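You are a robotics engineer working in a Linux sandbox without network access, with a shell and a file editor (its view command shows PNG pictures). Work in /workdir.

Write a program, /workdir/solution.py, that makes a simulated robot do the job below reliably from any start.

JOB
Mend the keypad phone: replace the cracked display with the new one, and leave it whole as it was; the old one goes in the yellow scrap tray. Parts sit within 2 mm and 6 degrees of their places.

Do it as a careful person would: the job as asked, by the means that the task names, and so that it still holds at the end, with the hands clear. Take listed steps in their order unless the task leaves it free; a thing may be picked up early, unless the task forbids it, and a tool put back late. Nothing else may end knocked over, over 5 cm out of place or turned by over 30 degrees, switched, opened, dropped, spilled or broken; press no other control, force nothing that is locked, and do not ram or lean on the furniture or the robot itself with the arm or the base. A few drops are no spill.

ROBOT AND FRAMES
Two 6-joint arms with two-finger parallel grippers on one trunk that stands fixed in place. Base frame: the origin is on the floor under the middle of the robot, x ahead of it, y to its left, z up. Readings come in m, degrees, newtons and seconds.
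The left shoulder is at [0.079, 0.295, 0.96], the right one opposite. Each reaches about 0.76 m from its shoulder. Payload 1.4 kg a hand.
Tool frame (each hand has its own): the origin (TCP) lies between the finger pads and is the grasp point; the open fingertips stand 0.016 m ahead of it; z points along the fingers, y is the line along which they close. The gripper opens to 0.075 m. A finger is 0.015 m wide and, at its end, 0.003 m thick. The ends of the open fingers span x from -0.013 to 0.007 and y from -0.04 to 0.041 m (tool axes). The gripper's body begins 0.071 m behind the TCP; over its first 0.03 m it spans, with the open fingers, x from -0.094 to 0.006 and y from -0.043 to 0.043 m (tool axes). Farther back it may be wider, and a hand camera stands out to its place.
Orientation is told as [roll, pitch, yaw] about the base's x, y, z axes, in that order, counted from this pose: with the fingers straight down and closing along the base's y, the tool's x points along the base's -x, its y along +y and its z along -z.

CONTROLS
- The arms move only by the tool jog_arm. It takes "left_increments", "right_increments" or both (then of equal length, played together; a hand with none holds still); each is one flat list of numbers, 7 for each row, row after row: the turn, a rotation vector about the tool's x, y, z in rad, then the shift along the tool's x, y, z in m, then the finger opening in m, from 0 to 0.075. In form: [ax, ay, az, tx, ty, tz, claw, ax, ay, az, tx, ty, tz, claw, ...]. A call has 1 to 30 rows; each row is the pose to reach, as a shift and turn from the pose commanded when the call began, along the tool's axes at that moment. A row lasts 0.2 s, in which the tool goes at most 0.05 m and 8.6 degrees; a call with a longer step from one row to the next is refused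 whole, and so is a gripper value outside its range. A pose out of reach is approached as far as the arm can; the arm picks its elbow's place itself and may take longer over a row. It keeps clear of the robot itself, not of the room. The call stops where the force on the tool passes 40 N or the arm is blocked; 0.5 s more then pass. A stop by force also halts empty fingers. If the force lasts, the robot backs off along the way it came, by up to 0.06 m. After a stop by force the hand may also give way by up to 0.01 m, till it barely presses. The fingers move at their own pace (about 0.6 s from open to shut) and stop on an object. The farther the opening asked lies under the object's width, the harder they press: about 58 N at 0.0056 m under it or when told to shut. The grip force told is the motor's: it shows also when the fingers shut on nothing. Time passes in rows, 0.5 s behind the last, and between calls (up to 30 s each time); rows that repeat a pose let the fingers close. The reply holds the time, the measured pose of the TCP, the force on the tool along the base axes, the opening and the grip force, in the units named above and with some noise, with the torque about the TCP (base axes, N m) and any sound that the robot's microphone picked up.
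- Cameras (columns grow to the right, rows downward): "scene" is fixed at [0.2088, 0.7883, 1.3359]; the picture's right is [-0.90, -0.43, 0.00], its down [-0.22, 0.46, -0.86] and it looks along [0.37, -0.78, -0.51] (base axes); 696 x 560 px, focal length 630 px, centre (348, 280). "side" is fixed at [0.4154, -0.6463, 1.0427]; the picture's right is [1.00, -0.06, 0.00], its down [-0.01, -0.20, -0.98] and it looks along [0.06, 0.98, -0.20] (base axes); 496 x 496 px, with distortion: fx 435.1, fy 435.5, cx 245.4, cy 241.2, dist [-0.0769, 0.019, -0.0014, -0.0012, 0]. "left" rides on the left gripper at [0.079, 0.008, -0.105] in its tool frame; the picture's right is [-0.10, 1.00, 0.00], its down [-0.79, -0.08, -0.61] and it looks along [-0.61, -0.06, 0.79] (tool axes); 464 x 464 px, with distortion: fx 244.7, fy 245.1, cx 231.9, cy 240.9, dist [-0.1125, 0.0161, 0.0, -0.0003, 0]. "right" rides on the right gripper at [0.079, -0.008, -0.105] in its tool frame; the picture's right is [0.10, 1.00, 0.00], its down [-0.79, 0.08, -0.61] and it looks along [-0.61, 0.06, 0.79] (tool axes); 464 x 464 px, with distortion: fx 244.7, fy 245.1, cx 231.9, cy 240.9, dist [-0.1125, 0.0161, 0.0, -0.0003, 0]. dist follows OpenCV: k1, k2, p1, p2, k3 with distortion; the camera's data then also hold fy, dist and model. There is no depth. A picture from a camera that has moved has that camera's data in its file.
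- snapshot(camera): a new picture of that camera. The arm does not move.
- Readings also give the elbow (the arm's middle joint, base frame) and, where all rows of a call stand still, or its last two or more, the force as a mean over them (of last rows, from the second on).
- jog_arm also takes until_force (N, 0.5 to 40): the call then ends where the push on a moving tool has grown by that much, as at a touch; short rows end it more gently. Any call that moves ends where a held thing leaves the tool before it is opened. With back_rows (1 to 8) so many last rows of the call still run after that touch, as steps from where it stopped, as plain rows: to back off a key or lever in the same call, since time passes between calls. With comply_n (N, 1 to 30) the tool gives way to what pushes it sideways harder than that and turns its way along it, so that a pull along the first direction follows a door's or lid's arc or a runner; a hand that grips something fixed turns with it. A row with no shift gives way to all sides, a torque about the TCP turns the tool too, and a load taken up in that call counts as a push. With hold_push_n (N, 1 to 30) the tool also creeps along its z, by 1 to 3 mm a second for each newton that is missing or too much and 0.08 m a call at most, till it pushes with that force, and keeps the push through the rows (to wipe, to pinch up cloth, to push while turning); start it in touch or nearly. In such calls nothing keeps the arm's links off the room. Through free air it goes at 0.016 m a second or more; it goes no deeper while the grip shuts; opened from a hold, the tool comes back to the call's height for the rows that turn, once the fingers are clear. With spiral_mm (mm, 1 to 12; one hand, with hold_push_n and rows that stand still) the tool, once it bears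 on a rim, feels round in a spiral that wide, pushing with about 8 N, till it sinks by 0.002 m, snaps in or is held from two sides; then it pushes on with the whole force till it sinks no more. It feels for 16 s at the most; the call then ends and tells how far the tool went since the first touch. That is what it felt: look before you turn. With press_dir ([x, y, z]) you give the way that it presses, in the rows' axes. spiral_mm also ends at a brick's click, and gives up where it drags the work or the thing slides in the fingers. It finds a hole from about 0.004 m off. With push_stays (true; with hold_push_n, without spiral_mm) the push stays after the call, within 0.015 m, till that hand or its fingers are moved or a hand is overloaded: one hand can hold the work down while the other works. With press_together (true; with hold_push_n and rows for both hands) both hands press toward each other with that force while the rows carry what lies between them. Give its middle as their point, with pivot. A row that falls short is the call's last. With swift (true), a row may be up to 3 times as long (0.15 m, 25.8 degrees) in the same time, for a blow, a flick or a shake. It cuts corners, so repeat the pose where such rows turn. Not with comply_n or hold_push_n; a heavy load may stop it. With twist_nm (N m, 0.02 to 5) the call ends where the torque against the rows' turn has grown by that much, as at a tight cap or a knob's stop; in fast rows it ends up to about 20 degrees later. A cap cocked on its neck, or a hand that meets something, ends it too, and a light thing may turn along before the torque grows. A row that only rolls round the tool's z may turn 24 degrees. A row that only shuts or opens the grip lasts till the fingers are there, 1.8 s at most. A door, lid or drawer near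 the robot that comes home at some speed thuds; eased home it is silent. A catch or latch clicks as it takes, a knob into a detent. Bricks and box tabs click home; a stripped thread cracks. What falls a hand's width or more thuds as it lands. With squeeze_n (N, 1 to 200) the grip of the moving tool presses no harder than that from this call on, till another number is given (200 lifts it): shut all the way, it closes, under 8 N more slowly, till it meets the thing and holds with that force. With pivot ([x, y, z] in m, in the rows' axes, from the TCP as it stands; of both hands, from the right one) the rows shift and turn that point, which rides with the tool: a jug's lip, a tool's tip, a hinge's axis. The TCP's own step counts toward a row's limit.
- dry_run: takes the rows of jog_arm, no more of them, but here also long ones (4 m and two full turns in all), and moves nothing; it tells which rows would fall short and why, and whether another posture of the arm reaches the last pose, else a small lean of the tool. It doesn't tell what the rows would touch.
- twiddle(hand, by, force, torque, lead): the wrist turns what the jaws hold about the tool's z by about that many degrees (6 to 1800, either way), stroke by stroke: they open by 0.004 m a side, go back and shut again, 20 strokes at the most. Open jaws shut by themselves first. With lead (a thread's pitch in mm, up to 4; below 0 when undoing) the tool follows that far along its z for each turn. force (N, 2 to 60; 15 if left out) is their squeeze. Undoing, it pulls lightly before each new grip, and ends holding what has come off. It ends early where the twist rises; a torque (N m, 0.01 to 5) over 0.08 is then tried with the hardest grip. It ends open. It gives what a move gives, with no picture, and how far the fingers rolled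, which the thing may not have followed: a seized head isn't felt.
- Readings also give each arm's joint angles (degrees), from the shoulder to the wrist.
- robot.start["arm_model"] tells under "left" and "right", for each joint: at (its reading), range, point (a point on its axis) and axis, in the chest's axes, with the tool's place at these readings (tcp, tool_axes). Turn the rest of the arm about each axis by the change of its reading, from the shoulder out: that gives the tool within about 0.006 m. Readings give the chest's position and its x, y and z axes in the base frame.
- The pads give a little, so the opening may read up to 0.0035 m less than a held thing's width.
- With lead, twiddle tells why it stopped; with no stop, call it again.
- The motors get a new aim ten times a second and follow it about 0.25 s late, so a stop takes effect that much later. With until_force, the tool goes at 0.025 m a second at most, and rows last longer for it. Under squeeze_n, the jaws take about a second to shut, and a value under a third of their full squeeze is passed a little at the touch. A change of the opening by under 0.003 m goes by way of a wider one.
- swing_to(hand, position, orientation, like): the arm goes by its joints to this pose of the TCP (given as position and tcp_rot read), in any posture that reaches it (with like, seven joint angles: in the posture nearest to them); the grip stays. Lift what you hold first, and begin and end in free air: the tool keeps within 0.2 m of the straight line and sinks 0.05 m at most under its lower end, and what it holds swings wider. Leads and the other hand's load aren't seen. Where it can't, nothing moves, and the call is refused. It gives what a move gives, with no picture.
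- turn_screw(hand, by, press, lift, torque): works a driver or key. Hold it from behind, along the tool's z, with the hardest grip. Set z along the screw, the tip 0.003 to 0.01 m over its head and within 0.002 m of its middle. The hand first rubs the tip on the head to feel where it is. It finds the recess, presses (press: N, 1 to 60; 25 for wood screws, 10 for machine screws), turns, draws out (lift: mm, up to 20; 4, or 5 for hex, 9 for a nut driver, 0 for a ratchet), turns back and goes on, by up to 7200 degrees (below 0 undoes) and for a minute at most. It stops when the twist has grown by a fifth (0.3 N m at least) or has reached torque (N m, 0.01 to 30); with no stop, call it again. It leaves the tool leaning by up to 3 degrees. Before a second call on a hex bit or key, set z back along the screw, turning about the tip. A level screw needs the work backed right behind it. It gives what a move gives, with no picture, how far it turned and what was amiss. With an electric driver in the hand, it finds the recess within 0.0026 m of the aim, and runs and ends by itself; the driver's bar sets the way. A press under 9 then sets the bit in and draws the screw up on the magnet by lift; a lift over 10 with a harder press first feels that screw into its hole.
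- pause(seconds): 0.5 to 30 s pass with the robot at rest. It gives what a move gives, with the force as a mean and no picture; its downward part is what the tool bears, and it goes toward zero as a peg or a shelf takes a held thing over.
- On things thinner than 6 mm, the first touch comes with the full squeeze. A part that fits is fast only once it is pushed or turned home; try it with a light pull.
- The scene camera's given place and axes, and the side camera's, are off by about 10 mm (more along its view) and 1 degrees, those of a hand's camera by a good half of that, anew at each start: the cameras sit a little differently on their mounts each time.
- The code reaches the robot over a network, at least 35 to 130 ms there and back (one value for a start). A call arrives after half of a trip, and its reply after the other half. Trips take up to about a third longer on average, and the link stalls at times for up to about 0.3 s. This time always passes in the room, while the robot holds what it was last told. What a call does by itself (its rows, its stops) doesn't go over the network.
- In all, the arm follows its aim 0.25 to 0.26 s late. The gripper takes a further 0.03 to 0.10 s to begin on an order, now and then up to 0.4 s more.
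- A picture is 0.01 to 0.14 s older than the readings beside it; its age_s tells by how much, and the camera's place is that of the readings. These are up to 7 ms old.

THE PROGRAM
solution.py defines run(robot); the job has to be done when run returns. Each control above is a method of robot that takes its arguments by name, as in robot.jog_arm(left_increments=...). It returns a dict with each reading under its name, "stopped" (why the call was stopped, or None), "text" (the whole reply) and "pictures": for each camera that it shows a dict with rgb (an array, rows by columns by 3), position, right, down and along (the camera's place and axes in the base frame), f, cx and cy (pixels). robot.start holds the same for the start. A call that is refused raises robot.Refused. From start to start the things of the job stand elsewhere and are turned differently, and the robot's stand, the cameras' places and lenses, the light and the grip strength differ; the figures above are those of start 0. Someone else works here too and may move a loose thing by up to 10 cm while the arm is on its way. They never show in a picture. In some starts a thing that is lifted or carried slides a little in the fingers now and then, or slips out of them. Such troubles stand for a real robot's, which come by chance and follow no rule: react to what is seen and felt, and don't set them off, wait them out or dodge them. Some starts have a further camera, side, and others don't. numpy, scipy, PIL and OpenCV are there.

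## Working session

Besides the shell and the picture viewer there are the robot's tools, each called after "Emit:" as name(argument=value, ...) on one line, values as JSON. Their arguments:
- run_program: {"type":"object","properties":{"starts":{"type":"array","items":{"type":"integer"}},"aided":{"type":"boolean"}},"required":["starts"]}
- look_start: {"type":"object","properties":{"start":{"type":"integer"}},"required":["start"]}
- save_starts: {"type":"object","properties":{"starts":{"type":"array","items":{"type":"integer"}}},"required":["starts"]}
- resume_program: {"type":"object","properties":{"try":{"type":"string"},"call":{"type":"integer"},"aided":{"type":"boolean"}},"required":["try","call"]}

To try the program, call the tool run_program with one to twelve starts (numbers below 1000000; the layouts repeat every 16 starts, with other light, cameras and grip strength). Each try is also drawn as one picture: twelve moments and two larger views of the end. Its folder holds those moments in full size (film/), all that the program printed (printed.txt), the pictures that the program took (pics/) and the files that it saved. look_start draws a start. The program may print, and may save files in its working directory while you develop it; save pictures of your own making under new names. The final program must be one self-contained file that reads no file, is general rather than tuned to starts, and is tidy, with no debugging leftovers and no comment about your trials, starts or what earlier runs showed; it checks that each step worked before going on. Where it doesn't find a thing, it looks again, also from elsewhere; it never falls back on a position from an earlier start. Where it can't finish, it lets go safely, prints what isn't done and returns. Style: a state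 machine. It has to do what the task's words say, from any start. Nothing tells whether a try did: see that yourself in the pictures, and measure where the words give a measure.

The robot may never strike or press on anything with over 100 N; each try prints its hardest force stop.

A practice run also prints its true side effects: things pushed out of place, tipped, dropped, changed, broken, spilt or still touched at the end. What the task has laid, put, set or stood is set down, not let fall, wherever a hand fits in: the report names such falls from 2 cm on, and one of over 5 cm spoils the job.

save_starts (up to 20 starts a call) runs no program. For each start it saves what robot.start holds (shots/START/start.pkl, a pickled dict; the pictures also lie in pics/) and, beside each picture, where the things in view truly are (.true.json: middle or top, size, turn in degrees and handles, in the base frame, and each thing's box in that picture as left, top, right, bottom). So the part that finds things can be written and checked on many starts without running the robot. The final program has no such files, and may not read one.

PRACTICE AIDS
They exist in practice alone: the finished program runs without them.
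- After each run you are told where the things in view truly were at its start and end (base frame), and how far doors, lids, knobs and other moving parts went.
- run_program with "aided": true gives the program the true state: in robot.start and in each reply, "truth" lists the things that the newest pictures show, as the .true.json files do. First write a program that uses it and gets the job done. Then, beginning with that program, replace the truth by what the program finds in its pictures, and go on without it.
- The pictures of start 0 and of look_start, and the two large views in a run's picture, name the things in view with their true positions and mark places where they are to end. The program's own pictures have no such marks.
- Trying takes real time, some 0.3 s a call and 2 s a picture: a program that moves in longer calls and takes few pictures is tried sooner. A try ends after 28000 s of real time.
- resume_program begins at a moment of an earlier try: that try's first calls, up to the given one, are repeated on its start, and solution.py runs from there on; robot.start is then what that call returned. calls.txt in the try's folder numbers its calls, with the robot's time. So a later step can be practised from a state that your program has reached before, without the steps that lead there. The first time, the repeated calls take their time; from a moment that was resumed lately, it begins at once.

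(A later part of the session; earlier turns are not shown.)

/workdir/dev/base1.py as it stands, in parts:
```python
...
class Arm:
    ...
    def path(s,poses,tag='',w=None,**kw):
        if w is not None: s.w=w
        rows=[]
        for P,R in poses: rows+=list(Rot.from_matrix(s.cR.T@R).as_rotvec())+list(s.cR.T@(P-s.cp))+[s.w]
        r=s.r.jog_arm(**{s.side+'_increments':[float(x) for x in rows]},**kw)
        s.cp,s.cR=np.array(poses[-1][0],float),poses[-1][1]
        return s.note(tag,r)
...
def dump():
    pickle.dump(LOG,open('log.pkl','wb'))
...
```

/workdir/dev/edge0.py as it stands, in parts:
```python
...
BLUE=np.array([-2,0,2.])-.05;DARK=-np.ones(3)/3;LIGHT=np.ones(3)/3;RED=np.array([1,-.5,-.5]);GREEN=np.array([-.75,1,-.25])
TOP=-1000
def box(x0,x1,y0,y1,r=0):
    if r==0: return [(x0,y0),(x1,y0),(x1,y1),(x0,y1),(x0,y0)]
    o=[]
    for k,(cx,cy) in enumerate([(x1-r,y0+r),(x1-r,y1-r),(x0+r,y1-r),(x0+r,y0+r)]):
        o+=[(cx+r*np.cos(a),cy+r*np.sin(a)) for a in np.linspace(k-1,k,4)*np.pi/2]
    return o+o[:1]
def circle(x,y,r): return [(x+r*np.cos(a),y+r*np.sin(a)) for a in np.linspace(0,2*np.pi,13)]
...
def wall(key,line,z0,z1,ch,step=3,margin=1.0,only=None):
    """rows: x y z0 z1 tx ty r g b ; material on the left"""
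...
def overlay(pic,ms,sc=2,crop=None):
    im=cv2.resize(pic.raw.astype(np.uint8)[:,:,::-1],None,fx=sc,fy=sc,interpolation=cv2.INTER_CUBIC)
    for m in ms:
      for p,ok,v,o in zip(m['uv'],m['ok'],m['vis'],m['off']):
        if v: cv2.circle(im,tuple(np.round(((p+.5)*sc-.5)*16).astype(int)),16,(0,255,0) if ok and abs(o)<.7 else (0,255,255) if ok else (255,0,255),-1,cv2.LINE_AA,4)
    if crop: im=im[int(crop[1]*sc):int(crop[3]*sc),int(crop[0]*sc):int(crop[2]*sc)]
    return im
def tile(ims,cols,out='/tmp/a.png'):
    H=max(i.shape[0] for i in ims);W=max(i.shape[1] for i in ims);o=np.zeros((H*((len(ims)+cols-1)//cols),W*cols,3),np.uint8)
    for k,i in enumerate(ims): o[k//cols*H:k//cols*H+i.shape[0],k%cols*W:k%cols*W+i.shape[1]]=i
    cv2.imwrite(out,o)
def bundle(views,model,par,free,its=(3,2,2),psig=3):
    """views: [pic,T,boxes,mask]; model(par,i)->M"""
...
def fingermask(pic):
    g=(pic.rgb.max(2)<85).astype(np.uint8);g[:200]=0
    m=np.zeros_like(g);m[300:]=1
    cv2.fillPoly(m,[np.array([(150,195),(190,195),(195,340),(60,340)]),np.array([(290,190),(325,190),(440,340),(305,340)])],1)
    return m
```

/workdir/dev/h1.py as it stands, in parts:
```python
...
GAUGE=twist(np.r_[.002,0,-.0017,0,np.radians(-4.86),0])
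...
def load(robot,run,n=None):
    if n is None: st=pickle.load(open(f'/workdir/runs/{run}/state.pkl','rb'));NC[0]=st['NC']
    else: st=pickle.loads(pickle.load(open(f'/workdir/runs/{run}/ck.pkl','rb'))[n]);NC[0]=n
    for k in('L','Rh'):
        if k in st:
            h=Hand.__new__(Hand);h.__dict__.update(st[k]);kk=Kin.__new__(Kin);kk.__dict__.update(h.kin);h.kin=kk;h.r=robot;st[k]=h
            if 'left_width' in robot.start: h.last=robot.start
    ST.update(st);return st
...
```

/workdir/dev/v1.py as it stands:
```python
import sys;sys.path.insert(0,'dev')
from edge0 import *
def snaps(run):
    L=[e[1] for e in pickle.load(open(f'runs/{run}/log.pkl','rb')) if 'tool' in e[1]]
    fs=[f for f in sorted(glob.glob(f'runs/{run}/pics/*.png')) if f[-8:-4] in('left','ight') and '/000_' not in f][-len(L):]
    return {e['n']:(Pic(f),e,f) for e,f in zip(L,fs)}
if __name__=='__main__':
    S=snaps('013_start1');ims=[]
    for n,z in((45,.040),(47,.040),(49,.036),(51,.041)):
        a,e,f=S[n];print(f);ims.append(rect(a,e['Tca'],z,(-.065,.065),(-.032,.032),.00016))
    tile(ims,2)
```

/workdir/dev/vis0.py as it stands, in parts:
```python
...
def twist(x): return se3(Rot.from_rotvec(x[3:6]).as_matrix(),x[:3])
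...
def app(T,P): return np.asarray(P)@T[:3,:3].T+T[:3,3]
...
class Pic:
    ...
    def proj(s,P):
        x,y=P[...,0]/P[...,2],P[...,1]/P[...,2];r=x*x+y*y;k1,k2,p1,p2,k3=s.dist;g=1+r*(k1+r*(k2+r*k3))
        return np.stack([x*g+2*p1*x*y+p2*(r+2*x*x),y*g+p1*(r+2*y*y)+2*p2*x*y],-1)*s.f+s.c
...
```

View /tmp/b.png

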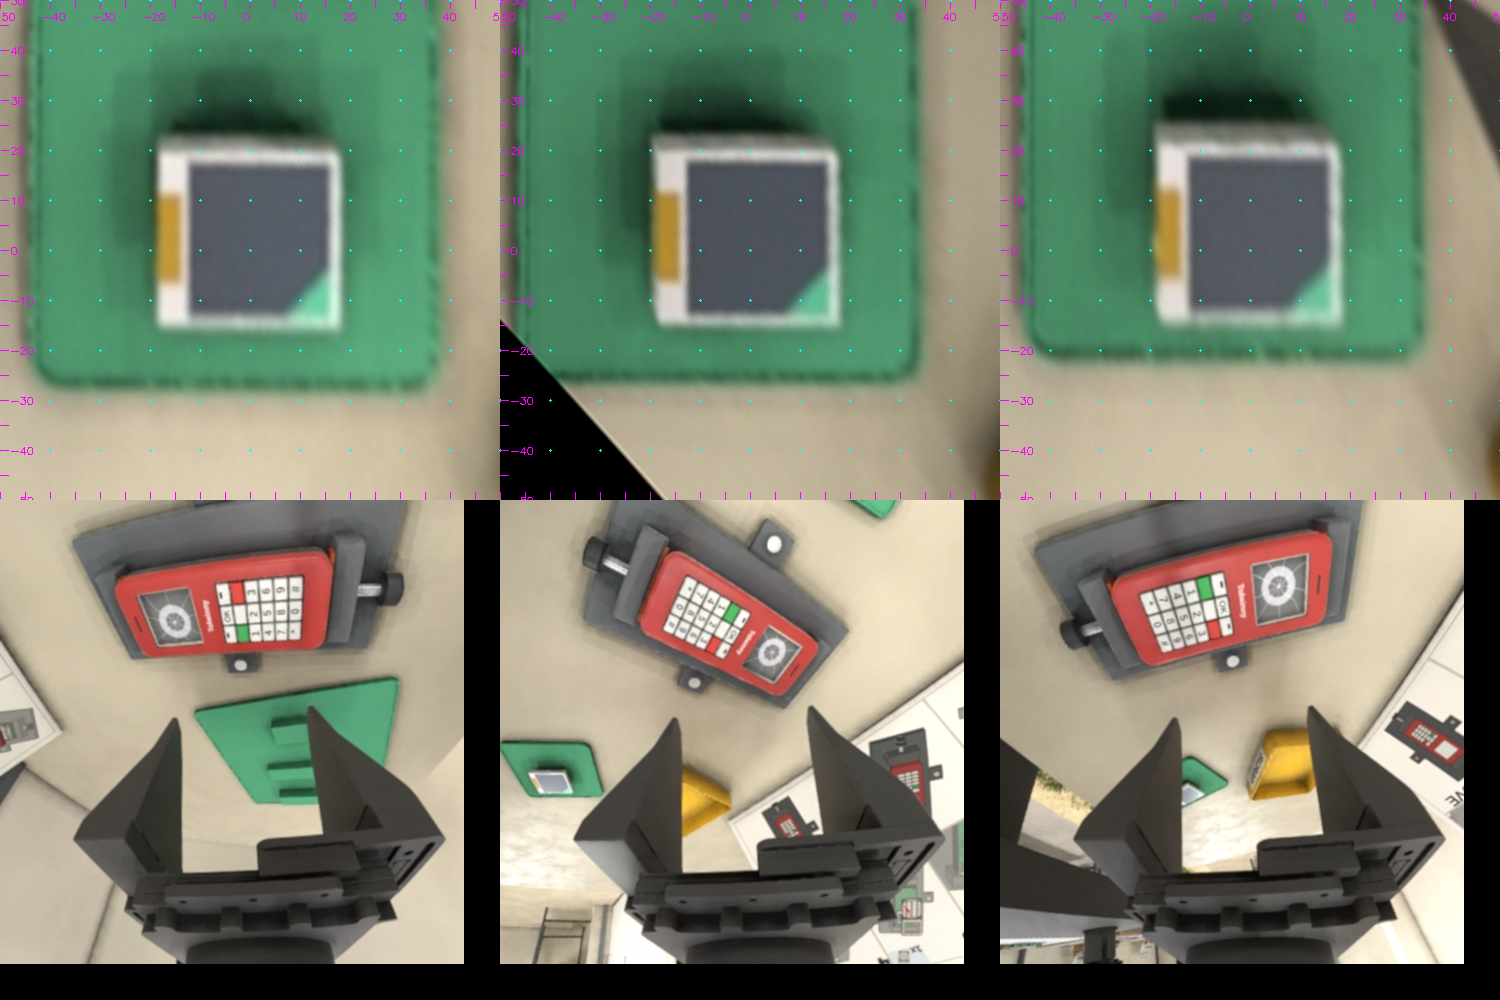

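```bash
cd /workdir; cat > dev/b1.py <<'E'
import sys;sys.path.insert(0,'dev')
from v1 import *
YEL=np.array([.5,.5,-1]);GAUGE=twist(np.r_[.002,0,-.0017,0,np.radians(-4.86),0])
def fmask(a,e):
    m=np.zeros((464,464),np.uint8);T=e['ct']@GAUGE
    for sg in(1,-1):
        P=np.array([(6,45,-55),(6,13.2,-38),(6,5.7,-14.8),(5.5,2.84,16),(5.5,0,16),(-7.96,0,16),(-38.95,0,-22),(-70,0,-60)],float);P=(P+[0,e['w']*500,0])*[1,sg,1]/1000
        cv2.fillPoly(m,[a.proj(app(T,P)).round().astype(np.int32)],1)
    m[335:]=1
    return cv2.dilate(m,np.ones((7,7),np.uint8))
p=dict(x0=-91.5,x1=91.5,w=44.9,h=8.9,tx=11.7,ty=66.3,th=5.2,by=56.8,bz=7.8,br=4.76,ox0=-58,ox1=-56,oy=21.5,oz=31,bw=22,bdz=35,
 cl=55.5,cw=23.73,cz0=33.2,cz1=40.75,wx0=13.5,wx1=44.3,wy=16.5,wz=42,kx0=-43.2,kx1=-.5,ky=16.8,cx=0,
 kx=-22,kpx=7,kpy=11,kl=2.9,kw=4.8,kz=43,rl=2.9,rw=4.8,fx0=-50,fx1=50,fw=20,fz0=36,fz1=40,vx0=14,vx1=42.5,vy=15,
 dx0=8,dx1=44,dw=17,dz=39,gx0=14,gx1=42,gw=15,yx1=12.5,yw=9)
def vice(g):
    return [wall('p1',[(g.tx+3,-g.w),(g.x1,-g.w),(g.x1,g.w),(g.tx+3,g.w)],TOP,g.h,BLUE,4,3),wall('p2',[(-g.tx-3,g.w),(g.x0,g.w),(g.x0,12)],TOP,g.h,BLUE,4,3),wall('p3',[(g.x0,-12),(g.x0,-g.w),(-g.tx-3,-g.w)],TOP,g.h,BLUE,4,3),
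     wall('t1',[(g.tx,g.w+4),(g.tx,g.ty),(-g.tx,g.ty),(-g.tx,g.w+4)],TOP,g.th,BLUE,3,2),wall('t2',[(-g.tx,-g.w-4),(-g.tx,-g.ty),(g.tx,-g.ty),(g.tx,-g.w-4)],TOP,g.th,BLUE,3,2),
     wall('b1',circle(0,g.by,g.br),g.bz,g.bz,LIGHT),wall('b2',circle(0,-g.by,g.br),g.bz,g.bz,LIGHT),wall('o',[(g.ox0,g.oy-1),(g.ox0,1-g.oy)],g.oz,g.oz,RED,3,1)]
def keys(g):
    o=[]
    for a in range(6):
        for b in(-1,0,1):
            cx=g.kx+(a-2.5)*g.kpx;cy=b*g.kpy
            if a==4 and b:o.append(wall(('k',a,b),box(cx-g.rl,cx+g.rl,cy-g.rw,cy+g.rw),g.kz,g.kz,GREEN if b>0 else RED,2,1.4))
            else:o.append(wall(('k',a,b),box(cx-g.kl,cx+g.kl,cy-g.kw,cy+g.kw),g.kz,g.kz,LIGHT,5,2.2,only=[k for k in range(4) if not((k==0 and b<0)or(k==2 and b>0)or(k==1 and a==5)or(k==3 and a==0))]))
    return o
def model(p,kind):
    g=type('o',(),p);o=vice(g)
    if kind=='c':o+=keys(g)+[wall('c',box(g.cx-g.cl,g.cx+g.cl,-g.cw,g.cw,7.45),g.cz0,g.cz1,RED,4,only=[0,1,2,3,4,5,6,7,8,9,10,12,13,14,15]),wall('w',box(g.wx0,g.wx1,-g.wy,g.wy)[::-1],g.wz,g.wz,RED,3,2),wall('ko',[(g.kx1,-g.ky),(g.kx0,-g.ky),(g.kx0,g.ky),(g.kx1,g.ky)],g.wz,g.wz,RED,3,2)]
    if kind=='f':o+=keys(g)+[wall('v',box(g.vx0,g.vx1,-g.vy,g.vy)[::-1],g.fz1,g.fz1,LIGHT,3,2),wall('f',[(6,-g.fw),(g.fx1,-g.fw),(g.fx1,g.fw),(6,g.fw)],g.fz1,g.fz1,LIGHT,3,2),wall('f0',[(g.fx0,11),(g.fx0,-11)],g.fz0,g.fz0,LIGHT,3,1)]
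    if kind in'db':o+=[wall('bd1',[(-40,-g.bw),(3,-g.bw)],g.bdz,g.bdz,GREEN,3),wall('bd2',[(3,g.bw),(-40,g.bw)],g.bdz,g.bdz,GREEN,3)]
    if kind=='d':o+=[wall('d',[(g.dx0,-11),(g.dx0,-g.dw),(g.dx1,-g.dw),(g.dx1,g.dw),(g.dx0,g.dw),(g.dx0,11)],g.dz,g.dz,LIGHT,2,1.5),wall('g',box(g.gx0,g.gx1,-g.gw,g.gw),g.dz,g.dz,DARK,2,1.5),wall('y',box(g.dx0,g.yx1,-g.yw,g.yw),g.dz,g.dz,YEL,2,1.2,only=[0,1,2])]
    return np.vstack(o)
BOX=[(-53,53,-21,21,10,34),(-72,-59,-25,25,10,29),(59,72,-25,25,10,29),(-100,-86,-9,9,12,30),(-90,86,-44,44,0,7)]
if __name__=='__main__':
  views=[];kinds=[]
  for run,d in(('012_start1',dict(c=[6,8,10,12])),('016_start1',dict(c=[2,4])),('014_start1',dict(f=[34,36,39,41,43])),('018_start3',dict(c=[2,4,6,8],f=[21,23,25,27,46])),('019_start3',dict(c=[2,4,6],f=[51,53,55],d=[123,125,127,130],b=[132,137,139]))):
    S=snaps(run)
    for k,ns in d.items():
        for n in ns: a,e,f=S[n];views.append([a,e['Tca'],BOX,fmask(a,e)]);kinds.append(k)
  for a,T in pickle.load(open('/tmp/m3.pkl','rb'))[1][3:10]: views.append([a,T,BOX,fingermask(a)]);kinds.append('c')
  free=[k for k in p if k not in('kpx','kpy','kz','kx','ox1','oy','dz','fz0','fz1','bdz','wz')]
  p,ms=bundle(views,lambda p,i:model(p,kinds[i]),p,free,its=(3,2,2,2))
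  pickle.dump(p,open('/tmp/b1.pkl','wb'))
  tile([overlay(views[i][0],[ms[i]],2,(110,0,360,300)) for i in(2,9,22,25,27,30)],3)
E
time python3 dev/b1.py
```

```text
mad [0.19, 0.21, 0.23, 0.25, 0.18, 0.21, 0.2, 0.18, 0.22, 0.24, 0.22, 0.19, 0.17, 0.14, 0.15, 0.18, 0.14, 0.12, 0.14, 0.17, 0.18, 0.15, 0.13, 0.16, 0.14, 0.13, 0.12, 0.12, 0.1, 0.11, 0.13, 0.15, 0.11, 0.17, 0.22, 0.15, 0.14, 0.17, 0.15, 0.17]
x0=-92.02(0.05), x1=91.27(0.11), w=45.01(0.03), h=9.25(0.10), tx=11.63(0.06), ty=66.74(0.06), th=5.15(0.12), by=57.14(0.03), bz=8.03(0.06), br=4.85(0.01), ox0=-58.32(0.03), oz=30.50(0.09), bw=22.28(0.02), cl=55.79(0.05), cw=23.93(0.02), cz0=33.29(0.14), cz1=40.82(0.08), wx0=12.64(0.03), wx1=43.19(0.05), wy=16.64(0.02), kx0=-42.98(0.02), kx1=-0.47(3.79), ky=16.69(0.02), cx=0.21(0.04), kl=2.81(0.01), kw=4.80(0.01), rl=3.18(0.01), rw=5.13(0.02), fx0=-49.87(0.03), fx1=50.71(0.05), fw=20.33(0.02), vx0=14.08(0.04), vx1=42.52(0.06), vy=15.29(0.02), dx0=8.26(0.08), dx1=44.80(0.07), dw=17.41(0.03), gx0=14.36(0.06), gx1=42.26(0.07), gw=15.12(0.04), yx1=12.36(0.06), yw=8.71(0.06)
real	3m30.088s
user	4m30.722s
sys	0m5.232s
```

View /tmp/a.png

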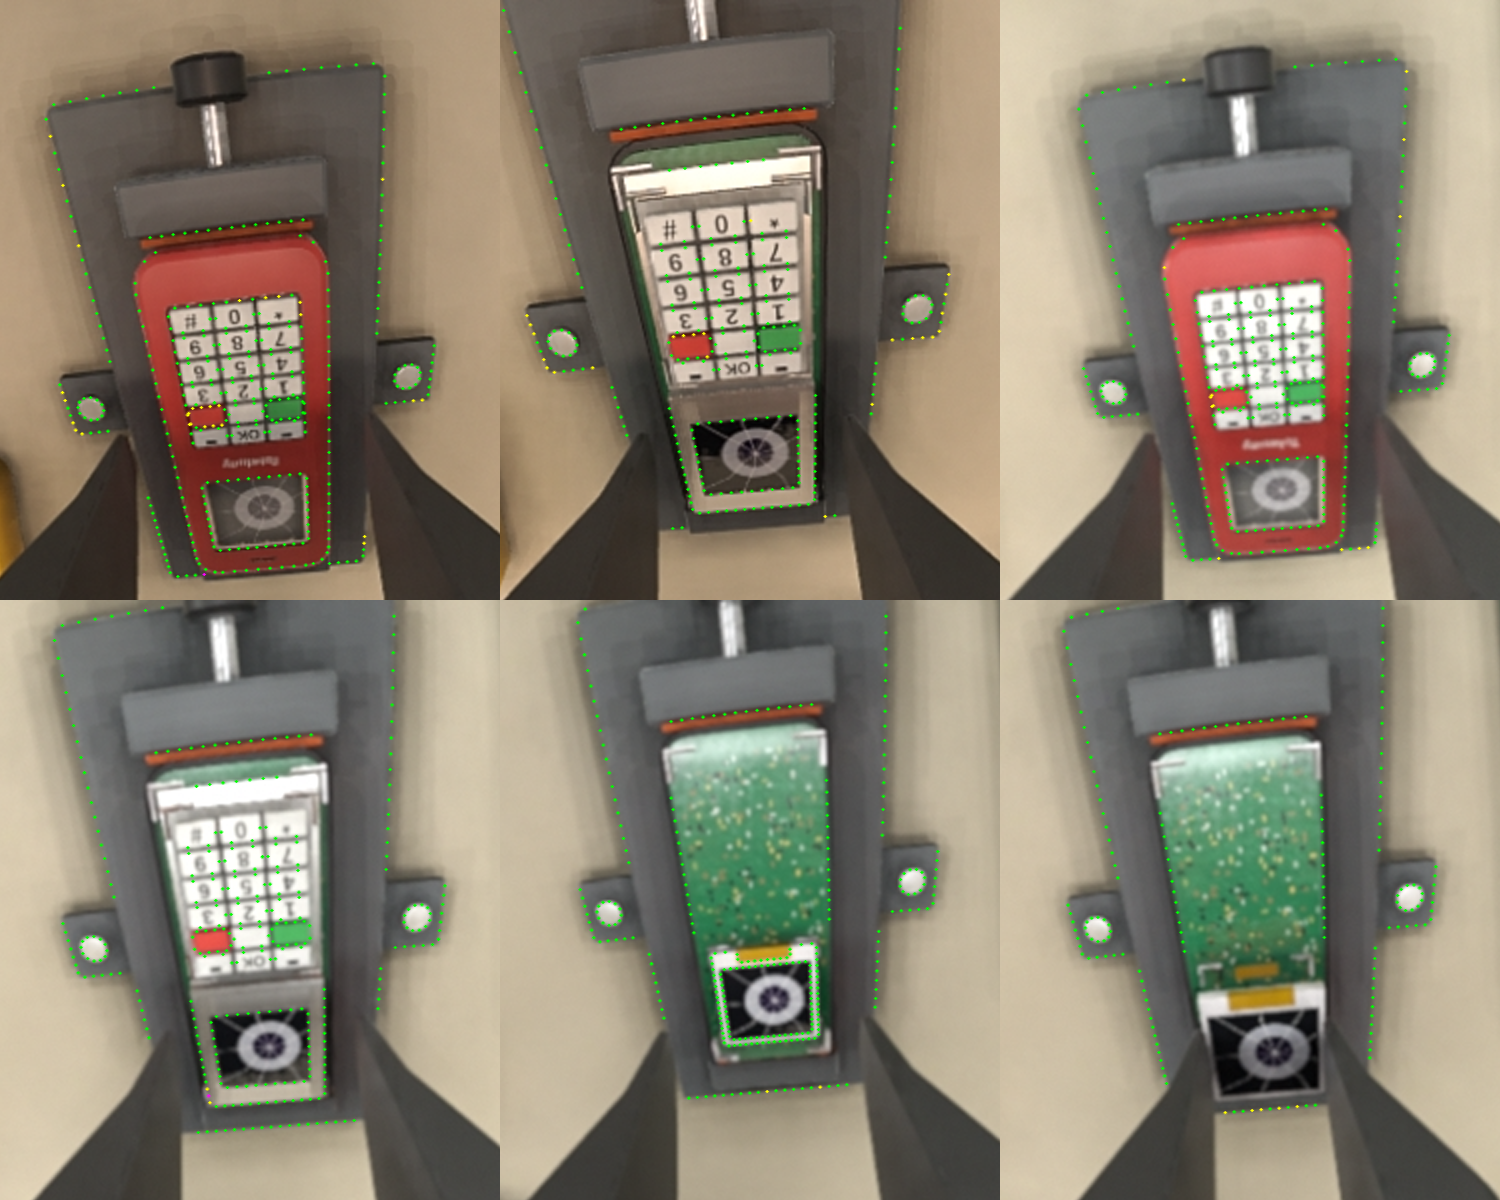

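```bash
cd /workdir; ls; ls dev; wc -l dev/*.py; cat dev/vis0.py dev/edge0.py
```

```text
dev
pics
runs
shots
solution.py
start0
b1.py
base0.py
base1.py
e1.py
e2.py
e3.py
e4.py
e5.py
e6.py
e7.py
e8.py
edge0.py
f1.py
f2.py
h1.py
id1.py
id2.py
id3.py
id4.py
id5.py
id6.py
id7.py
kin.py
kin_inc.py
m1.py
m2.py
m3.py
m4.py
m5.py
m6.py
mk.sh
mont.py
plot.py
r1.py
r2.py
v1.py
vis0.py
   45 dev/b1.py
   37 dev/base0.py
   39 dev/base1.py
   17 dev/e1.py
   20 dev/e2.py
   23 dev/e3.py
   27 dev/e4.py
   18 dev/e5.py
   19 dev/e6.py
   25 dev/e7.py
   31 dev/e8.py
  107 dev/edge0.py
   11 dev/f1.py
   35 dev/f2.py
  153 dev/h1.py
   13 dev/id1.py
   17 dev/id2.py
   14 dev/id3.py
    9 dev/id4.py
   15 dev/id5.py
   16 dev/id6.py
    8 dev/id7.py
   54 dev/kin.py
   28 dev/kin_inc.py
   14 dev/m1.py
   29 dev/m2.py
   16 dev/m3.py
   16 dev/m4.py
   14 dev/m5.py
    9 dev/m6.py
   16 dev/mont.py
   19 dev/plot.py
   13 dev/r1.py
   17 dev/r2.py
   11 dev/v1.py
   44 dev/vis0.py
  999 total
import numpy as np,cv2,json,pickle,glob
from scipy.spatial.transform import Rotation as Rot
from scipy.ndimage import map_coordinates,gaussian_filter
from scipy.optimize import least_squares
np.set_printoptions(precision=2,suppress=True,linewidth=170)
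def se3(R=None,p=(0,0,0)):
    T=np.eye(4);T[:3,3]=p
    if R is not None:T[:3,:3]=R
    return T
def twist(x): return se3(Rot.from_rotvec(x[3:6]).as_matrix(),x[:3])
def untwist(T): return np.r_[T[:3,3],Rot.from_matrix(T[:3,:3]).as_rotvec()]
inv=np.linalg.inv
def app(T,P): return np.asarray(P)@T[:3,:3].T+T[:3,3]
def show(T): 
    x=untwist(T);return np.r_[x[:3]*1000,np.degrees(x[3:])]
class Pic:
    def __init__(s,d):
        if isinstance(d,str):
            f=d;d=json.load(open(f.replace('.png','.json')));d['rgb']=cv2.imread(f)[:,:,::-1]
        s.rgb=np.asarray(d['rgb']).astype(np.float32);s.f=np.array([d['f'],d.get('fy',d['f'])]);s.c=np.array([d['cx'],d['cy']])-0.5
        px=s.rgb[:280].reshape(-1,3);sm=px.sum(1)+1;ch=px/sm[:,None];k=(sm>250)&(np.abs(ch-1/3).max(1)<.09);s.raw=s.rgb;s.rgb=s.rgb*(180/np.median(px[k],0))
        s.dist=np.array(d.get('dist',[0]*5),float)
        u,_,vt=np.linalg.svd(np.array([d['right'],d['down'],d['along']]).T);s.T=se3(u@vt,d['position'])
    def proj(s,P):
        x,y=P[...,0]/P[...,2],P[...,1]/P[...,2];r=x*x+y*y;k1,k2,p1,p2,k3=s.dist;g=1+r*(k1+r*(k2+r*k3))
        return np.stack([x*g+2*p1*x*y+p2*(r+2*x*x),y*g+p1*(r+2*y*y)+2*p2*x*y],-1)*s.f+s.c
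    def ray(s,uv):
        K=np.array([[s.f[0],0,s.c[0]],[0,s.f[1],s.c[1]],[0,0,1]])
        n=cv2.undistortPointsIter(np.array(uv,float).reshape(-1,1,2),K,s.dist,None,None,(3,30,1e-6)).reshape(-1,2)
        return np.c_[n,np.ones(len(n))]
def rect(pic,Tco,z,xr,yr,res=0.00015):
    # x runs right, y runs up
    xs=np.arange(xr[0],xr[1],res);ys=np.arange(yr[1],yr[0],-res)
    X,Y=np.meshgrid(xs,ys);uv=pic.proj(app(Tco,np.stack([X,Y,X*0+z],-1))).astype(np.float32)
    im=np.clip(cv2.remap(pic.raw,uv[...,0],uv[...,1],cv2.INTER_CUBIC),0,255).astype(np.uint8)[:,:,::-1].copy()
    for m in range(int(np.ceil(xr[0]*200)),int(xr[1]*200)+1):
        u=int(round((m/200-xr[0])/res));cv2.line(im,(u,0),(u,8),(255,0,255));cv2.line(im,(u,len(ys)-8),(u,len(ys)),(255,0,255))
        if m%2==0:cv2.putText(im,str(m*5),(u-8,20),0,.35,(255,0,255))
        for n in range(int(np.ceil(yr[0]*100)),int(yr[1]*100)+1):
            if m%2==0: cv2.circle(im,(u,int(round((yr[1]-n/100)/res))),1,(255,255,0),-1)
    for m in range(int(np.ceil(yr[0]*200)),int(yr[1]*200)+1):
        v=int(round((yr[1]-m/200)/res));cv2.line(im,(0,v),(8,v),(255,0,255))
        if m%2==0:cv2.putText(im,str(m*5),(10,v+4),0,.35,(255,0,255))
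    return im
from vis0 import *
BLUE=np.array([-2,0,2.])-.05;DARK=-np.ones(3)/3;LIGHT=np.ones(3)/3;RED=np.array([1,-.5,-.5]);GREEN=np.array([-.75,1,-.25])
TOP=-1000
def box(x0,x1,y0,y1,r=0):
    if r==0: return [(x0,y0),(x1,y0),(x1,y1),(x0,y1),(x0,y0)]
    o=[]
    for k,(cx,cy) in enumerate([(x1-r,y0+r),(x1-r,y1-r),(x0+r,y1-r),(x0+r,y0+r)]):
        o+=[(cx+r*np.cos(a),cy+r*np.sin(a)) for a in np.linspace(k-1,k,4)*np.pi/2]
    return o+o[:1]
def circle(x,y,r): return [(x+r*np.cos(a),y+r*np.sin(a)) for a in np.linspace(0,2*np.pi,13)]
CNT={}
def wall(key,line,z0,z1,ch,step=3,margin=1.0,only=None):
    """rows: x y z0 z1 tx ty r g b ; material on the left"""
    line=np.array(line,float);out=[]
    for k,(a,b) in enumerate(zip(line,line[1:])):
        if only is not None and k not in only: continue
        L=np.linalg.norm(b-a);n=CNT.setdefault((key,k),max(1,int((L-2*margin)/step)+1))
        s=np.linspace(margin,L-margin,n) if n>1 else np.array([L/2])
        t=(b-a)/max(L,1e-9)
        for u in s: out.append(np.r_[(a+t*u)/1000,z0/1000,z1/1000,t,ch])
    return np.array(out)
def edges(M,Tco):
    eye=inv(Tco)[:3,3];n=np.c_[M[:,5],-M[:,4]]
    facing=((eye[:2]-M[:,:2])*n).sum(1)>0
    return np.c_[M[:,:2],np.where(facing&(M[:,2]>-.5),M[:,2],M[:,3])],np.c_[M[:,4:6],M[:,9] if M.shape[1]>9 else 0*facing]
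def hidden(P,eye,boxes):
    h=np.zeros(len(P),bool)
    for b in boxes:
        b=np.array(b,float).reshape(3,2)/1000;d=eye-P
        with np.errstate(all='ignore'):
            a=(b[:,0]-P)/d;c=(b[:,1]-P)/d
        lo=np.minimum(a,c).max(1);hi=np.maximum(a,c).min(1)
        h|=(hi>lo)&(hi>0.01)&(lo>-1e-3)
    return h
def search(pic,Tco,M,L,boxes=(),mask=None,thr=3):
    P,t=edges(M,Tco);uv=pic.proj(app(Tco,P));d=pic.proj(app(Tco,P+t*1e-4))-uv;d/=np.linalg.norm(d,axis=1)[:,None]
    n=np.c_[d[:,1],-d[:,0]]   # towards the material (camera above)
    s=np.arange(-L-1,L+1.01,0.5)
    g=uv[:,None,None]+n[:,None,None]*s[None,:,None,None]+d[:,None,None]*np.array([-1.5,0,1.5])[None,None,:,None]
    v=np.stack([map_coordinates(pic.rgb[...,c],[g[...,1],g[...,0]],order=1,mode='nearest').mean(2) for c in range(3)],-1)
    v=(v*M[:,None,6:9]).sum(-1);gr=(v[:,3:]-v[:,:-3])/1.5;sm=(s[3:]+s[:-3])/2
    pk=(gr[:,1:-1]>=gr[:,:-2])&(gr[:,1:-1]>=gr[:,2:])
    sc=np.where(pk,gr[:,1:-1]*np.exp(-.5*(sm[1:-1]/L)**2),0);k=sc.argmax(1)+1;i=np.arange(len(k))
    a,b,c=gr[i,k-1],gr[i,k],gr[i,k+1];off=sm[k]+0.25*(a-c)/np.minimum(a-2*b+c,-1e-6)
    H,W=pic.rgb.shape[:2]
    vis=(uv>3).all(1)&(uv[:,0]<W-4)&(uv[:,1]<H-4)&~hidden(P,inv(Tco)[:3,3],boxes)&(app(Tco,P)[:,2]>.02)
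    eye=inv(Tco)[:3,3];vis&=~((M[:,2]<-.5)&(((eye[:2]-M[:,:2])*np.c_[M[:,5],-M[:,4]]).sum(1)>0.1*(eye[2]-M[:,3])))
    if mask is not None: vis&=mask[np.clip(uv[:,1].astype(int),0,H-1),np.clip(uv[:,0].astype(int),0,W-1)]==0
    ok=vis&(sc.max(1)>0)&(b>thr)
    return dict(uv=uv,n=n,q=uv+n*off[:,None],ok=ok,vis=vis,g=b,off=off)
def resid(pic,Tco,M,m):
    P,_=edges(M,Tco);return (((pic.proj(app(Tco,P))-m['q'])*m['n']).sum(1))[m['ok']]
def fit(pic,T,M,boxes=(),mask=None,Ls=(10,6,3,2,2),sig=(.01,.01,.01,.1,.1,.1)):
    T0=T.copy();x=np.zeros(6)
    for L in Ls:
        m=search(pic,T0@twist(x),M,L,boxes,mask)
        x=least_squares(lambda x:np.r_[resid(pic,T0@twist(x),M,m),x/np.array(sig)],x,loss='cauchy',f_scale=max(.3,L/5),x_scale=np.array([1,1,1,10,10,10])*1e-3,max_nfev=15).x
    return T0@twist(x),m
def coarse(pic,T,M,boxes=(),rng=.016,st=.001,yaws=(-4,-2,0,2,4),mask=None):
    P,t=edges(M,T);m=search(pic,T,M,2,boxes,mask);v=m['vis'];P=P[v];n=m['n'][v];w=M[v,6:9]
    im=gaussian_filter(pic.rgb,(1.2,1.2,0));gy,gx=np.gradient(im,axis=(0,1));H,W=im.shape[:2]
    g=np.arange(-rng,rng+1e-9,st);D=np.stack(np.meshgrid(g,g,[0]),-1).reshape(-1,3);best=(-1,None)
    for y in yaws:
        Q=P@Rot.from_euler('z',y,degrees=True).as_matrix().T
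        uv=np.round(pic.proj(app(T,Q[None]+D[:,None]))).astype(int);u=np.clip(uv[...,0],0,W-1);vv=np.clip(uv[...,1],0,H-1)
        s=np.clip((gx[vv,u]*w).sum(-1)*n[:,0]+(gy[vv,u]*w).sum(-1)*n[:,1],-3,8).mean(1)
        k=s.argmax()
        if s[k]>best[0]:best=(s[k],T@twist(np.r_[D[k],0,0,np.radians(y)]))
    return best[1],best[0]
def overlay(pic,ms,sc=2,crop=None):
    im=cv2.resize(pic.raw.astype(np.uint8)[:,:,::-1],None,fx=sc,fy=sc,interpolation=cv2.INTER_CUBIC)
    for m in ms:
      for p,ok,v,o in zip(m['uv'],m['ok'],m['vis'],m['off']):
        if v: cv2.circle(im,tuple(np.round(((p+.5)*sc-.5)*16).astype(int)),16,(0,255,0) if ok and abs(o)<.7 else (0,255,255) if ok else (255,0,255),-1,cv2.LINE_AA,4)
    if crop: im=im[int(crop[1]*sc):int(crop[3]*sc),int(crop[0]*sc):int(crop[2]*sc)]
    return im
def tile(ims,cols,out='/tmp/a.png'):
    H=max(i.shape[0] for i in ims);W=max(i.shape[1] for i in ims);o=np.zeros((H*((len(ims)+cols-1)//cols),W*cols,3),np.uint8)
    for k,i in enumerate(ims): o[k//cols*H:k//cols*H+i.shape[0],k%cols*W:k%cols*W+i.shape[1]]=i
    cv2.imwrite(out,o)
def bundle(views,model,par,free,its=(3,2,2),psig=3):
    """views: [pic,T,boxes,mask]; model(par,i)->M"""
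    par=dict(par);p0=np.array([par[k] for k in free],float)
    for L in its:
        ms=[search(v[0],v[1],model(par,i),L,v[2],v[3]) for i,v in enumerate(views)]
        for it in range(4):
            n=len(free);N=n+6*len(views);A=np.zeros((N,N));b=np.zeros(N);rs=[]
            for i,(v,m) in enumerate(zip(views,ms)):
                M=model(par,i);r=resid(v[0],v[1],M,m);J=np.zeros((len(r),N));rs.append(r)
                for j,k in enumerate(free): J[:,j]=(resid(v[0],v[1],model({**par,k:par[k]+.01},i),m)-r)/.01
                for j in range(6): J[:,n+6*i+j]=(resid(v[0],v[1]@twist(np.eye(6)[j]*1e-5),M,m)-r)/1e-5
                J[np.abs(J[:,:n]).max(1)>30 if n else slice(0)]=0;J[np.abs(J[:,n:]).max(1)>2e4]=0
                w=1/(1+(r/.35)**2);A+=J.T@(J*w[:,None]);b+=J.T@(w*r)
            A[:n,:n]+=np.eye(n)/psig**2*.1;b[:n]+=(np.array([par[k] for k in free])-p0)/psig**2*.1
            A[n:,n:]+=np.eye(N-n)*10
            d=-np.linalg.solve(A,b)
            for j,k in enumerate(free):par[k]+=d[j]
            for i,v in enumerate(views):v[1]=v[1]@twist(d[n+6*i:n+6*i+6])
    sd=np.sqrt(np.diag(np.linalg.inv(A)))[:n]*.4
    print('mad',[round(float(np.median(np.abs(r))),2) for r in rs])
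    print(', '.join(f'{k}={par[k]:.2f}({s:.2f})' for k,s in zip(free,sd)))
    return par,ms
def fingermask(pic):
    g=(pic.rgb.max(2)<85).astype(np.uint8);g[:200]=0
    m=np.zeros_like(g);m[300:]=1
    cv2.fillPoly(m,[np.array([(150,195),(190,195),(195,340),(60,340)]),np.array([(290,190),(325,190),(440,340),(305,340)])],1)
    return m
```

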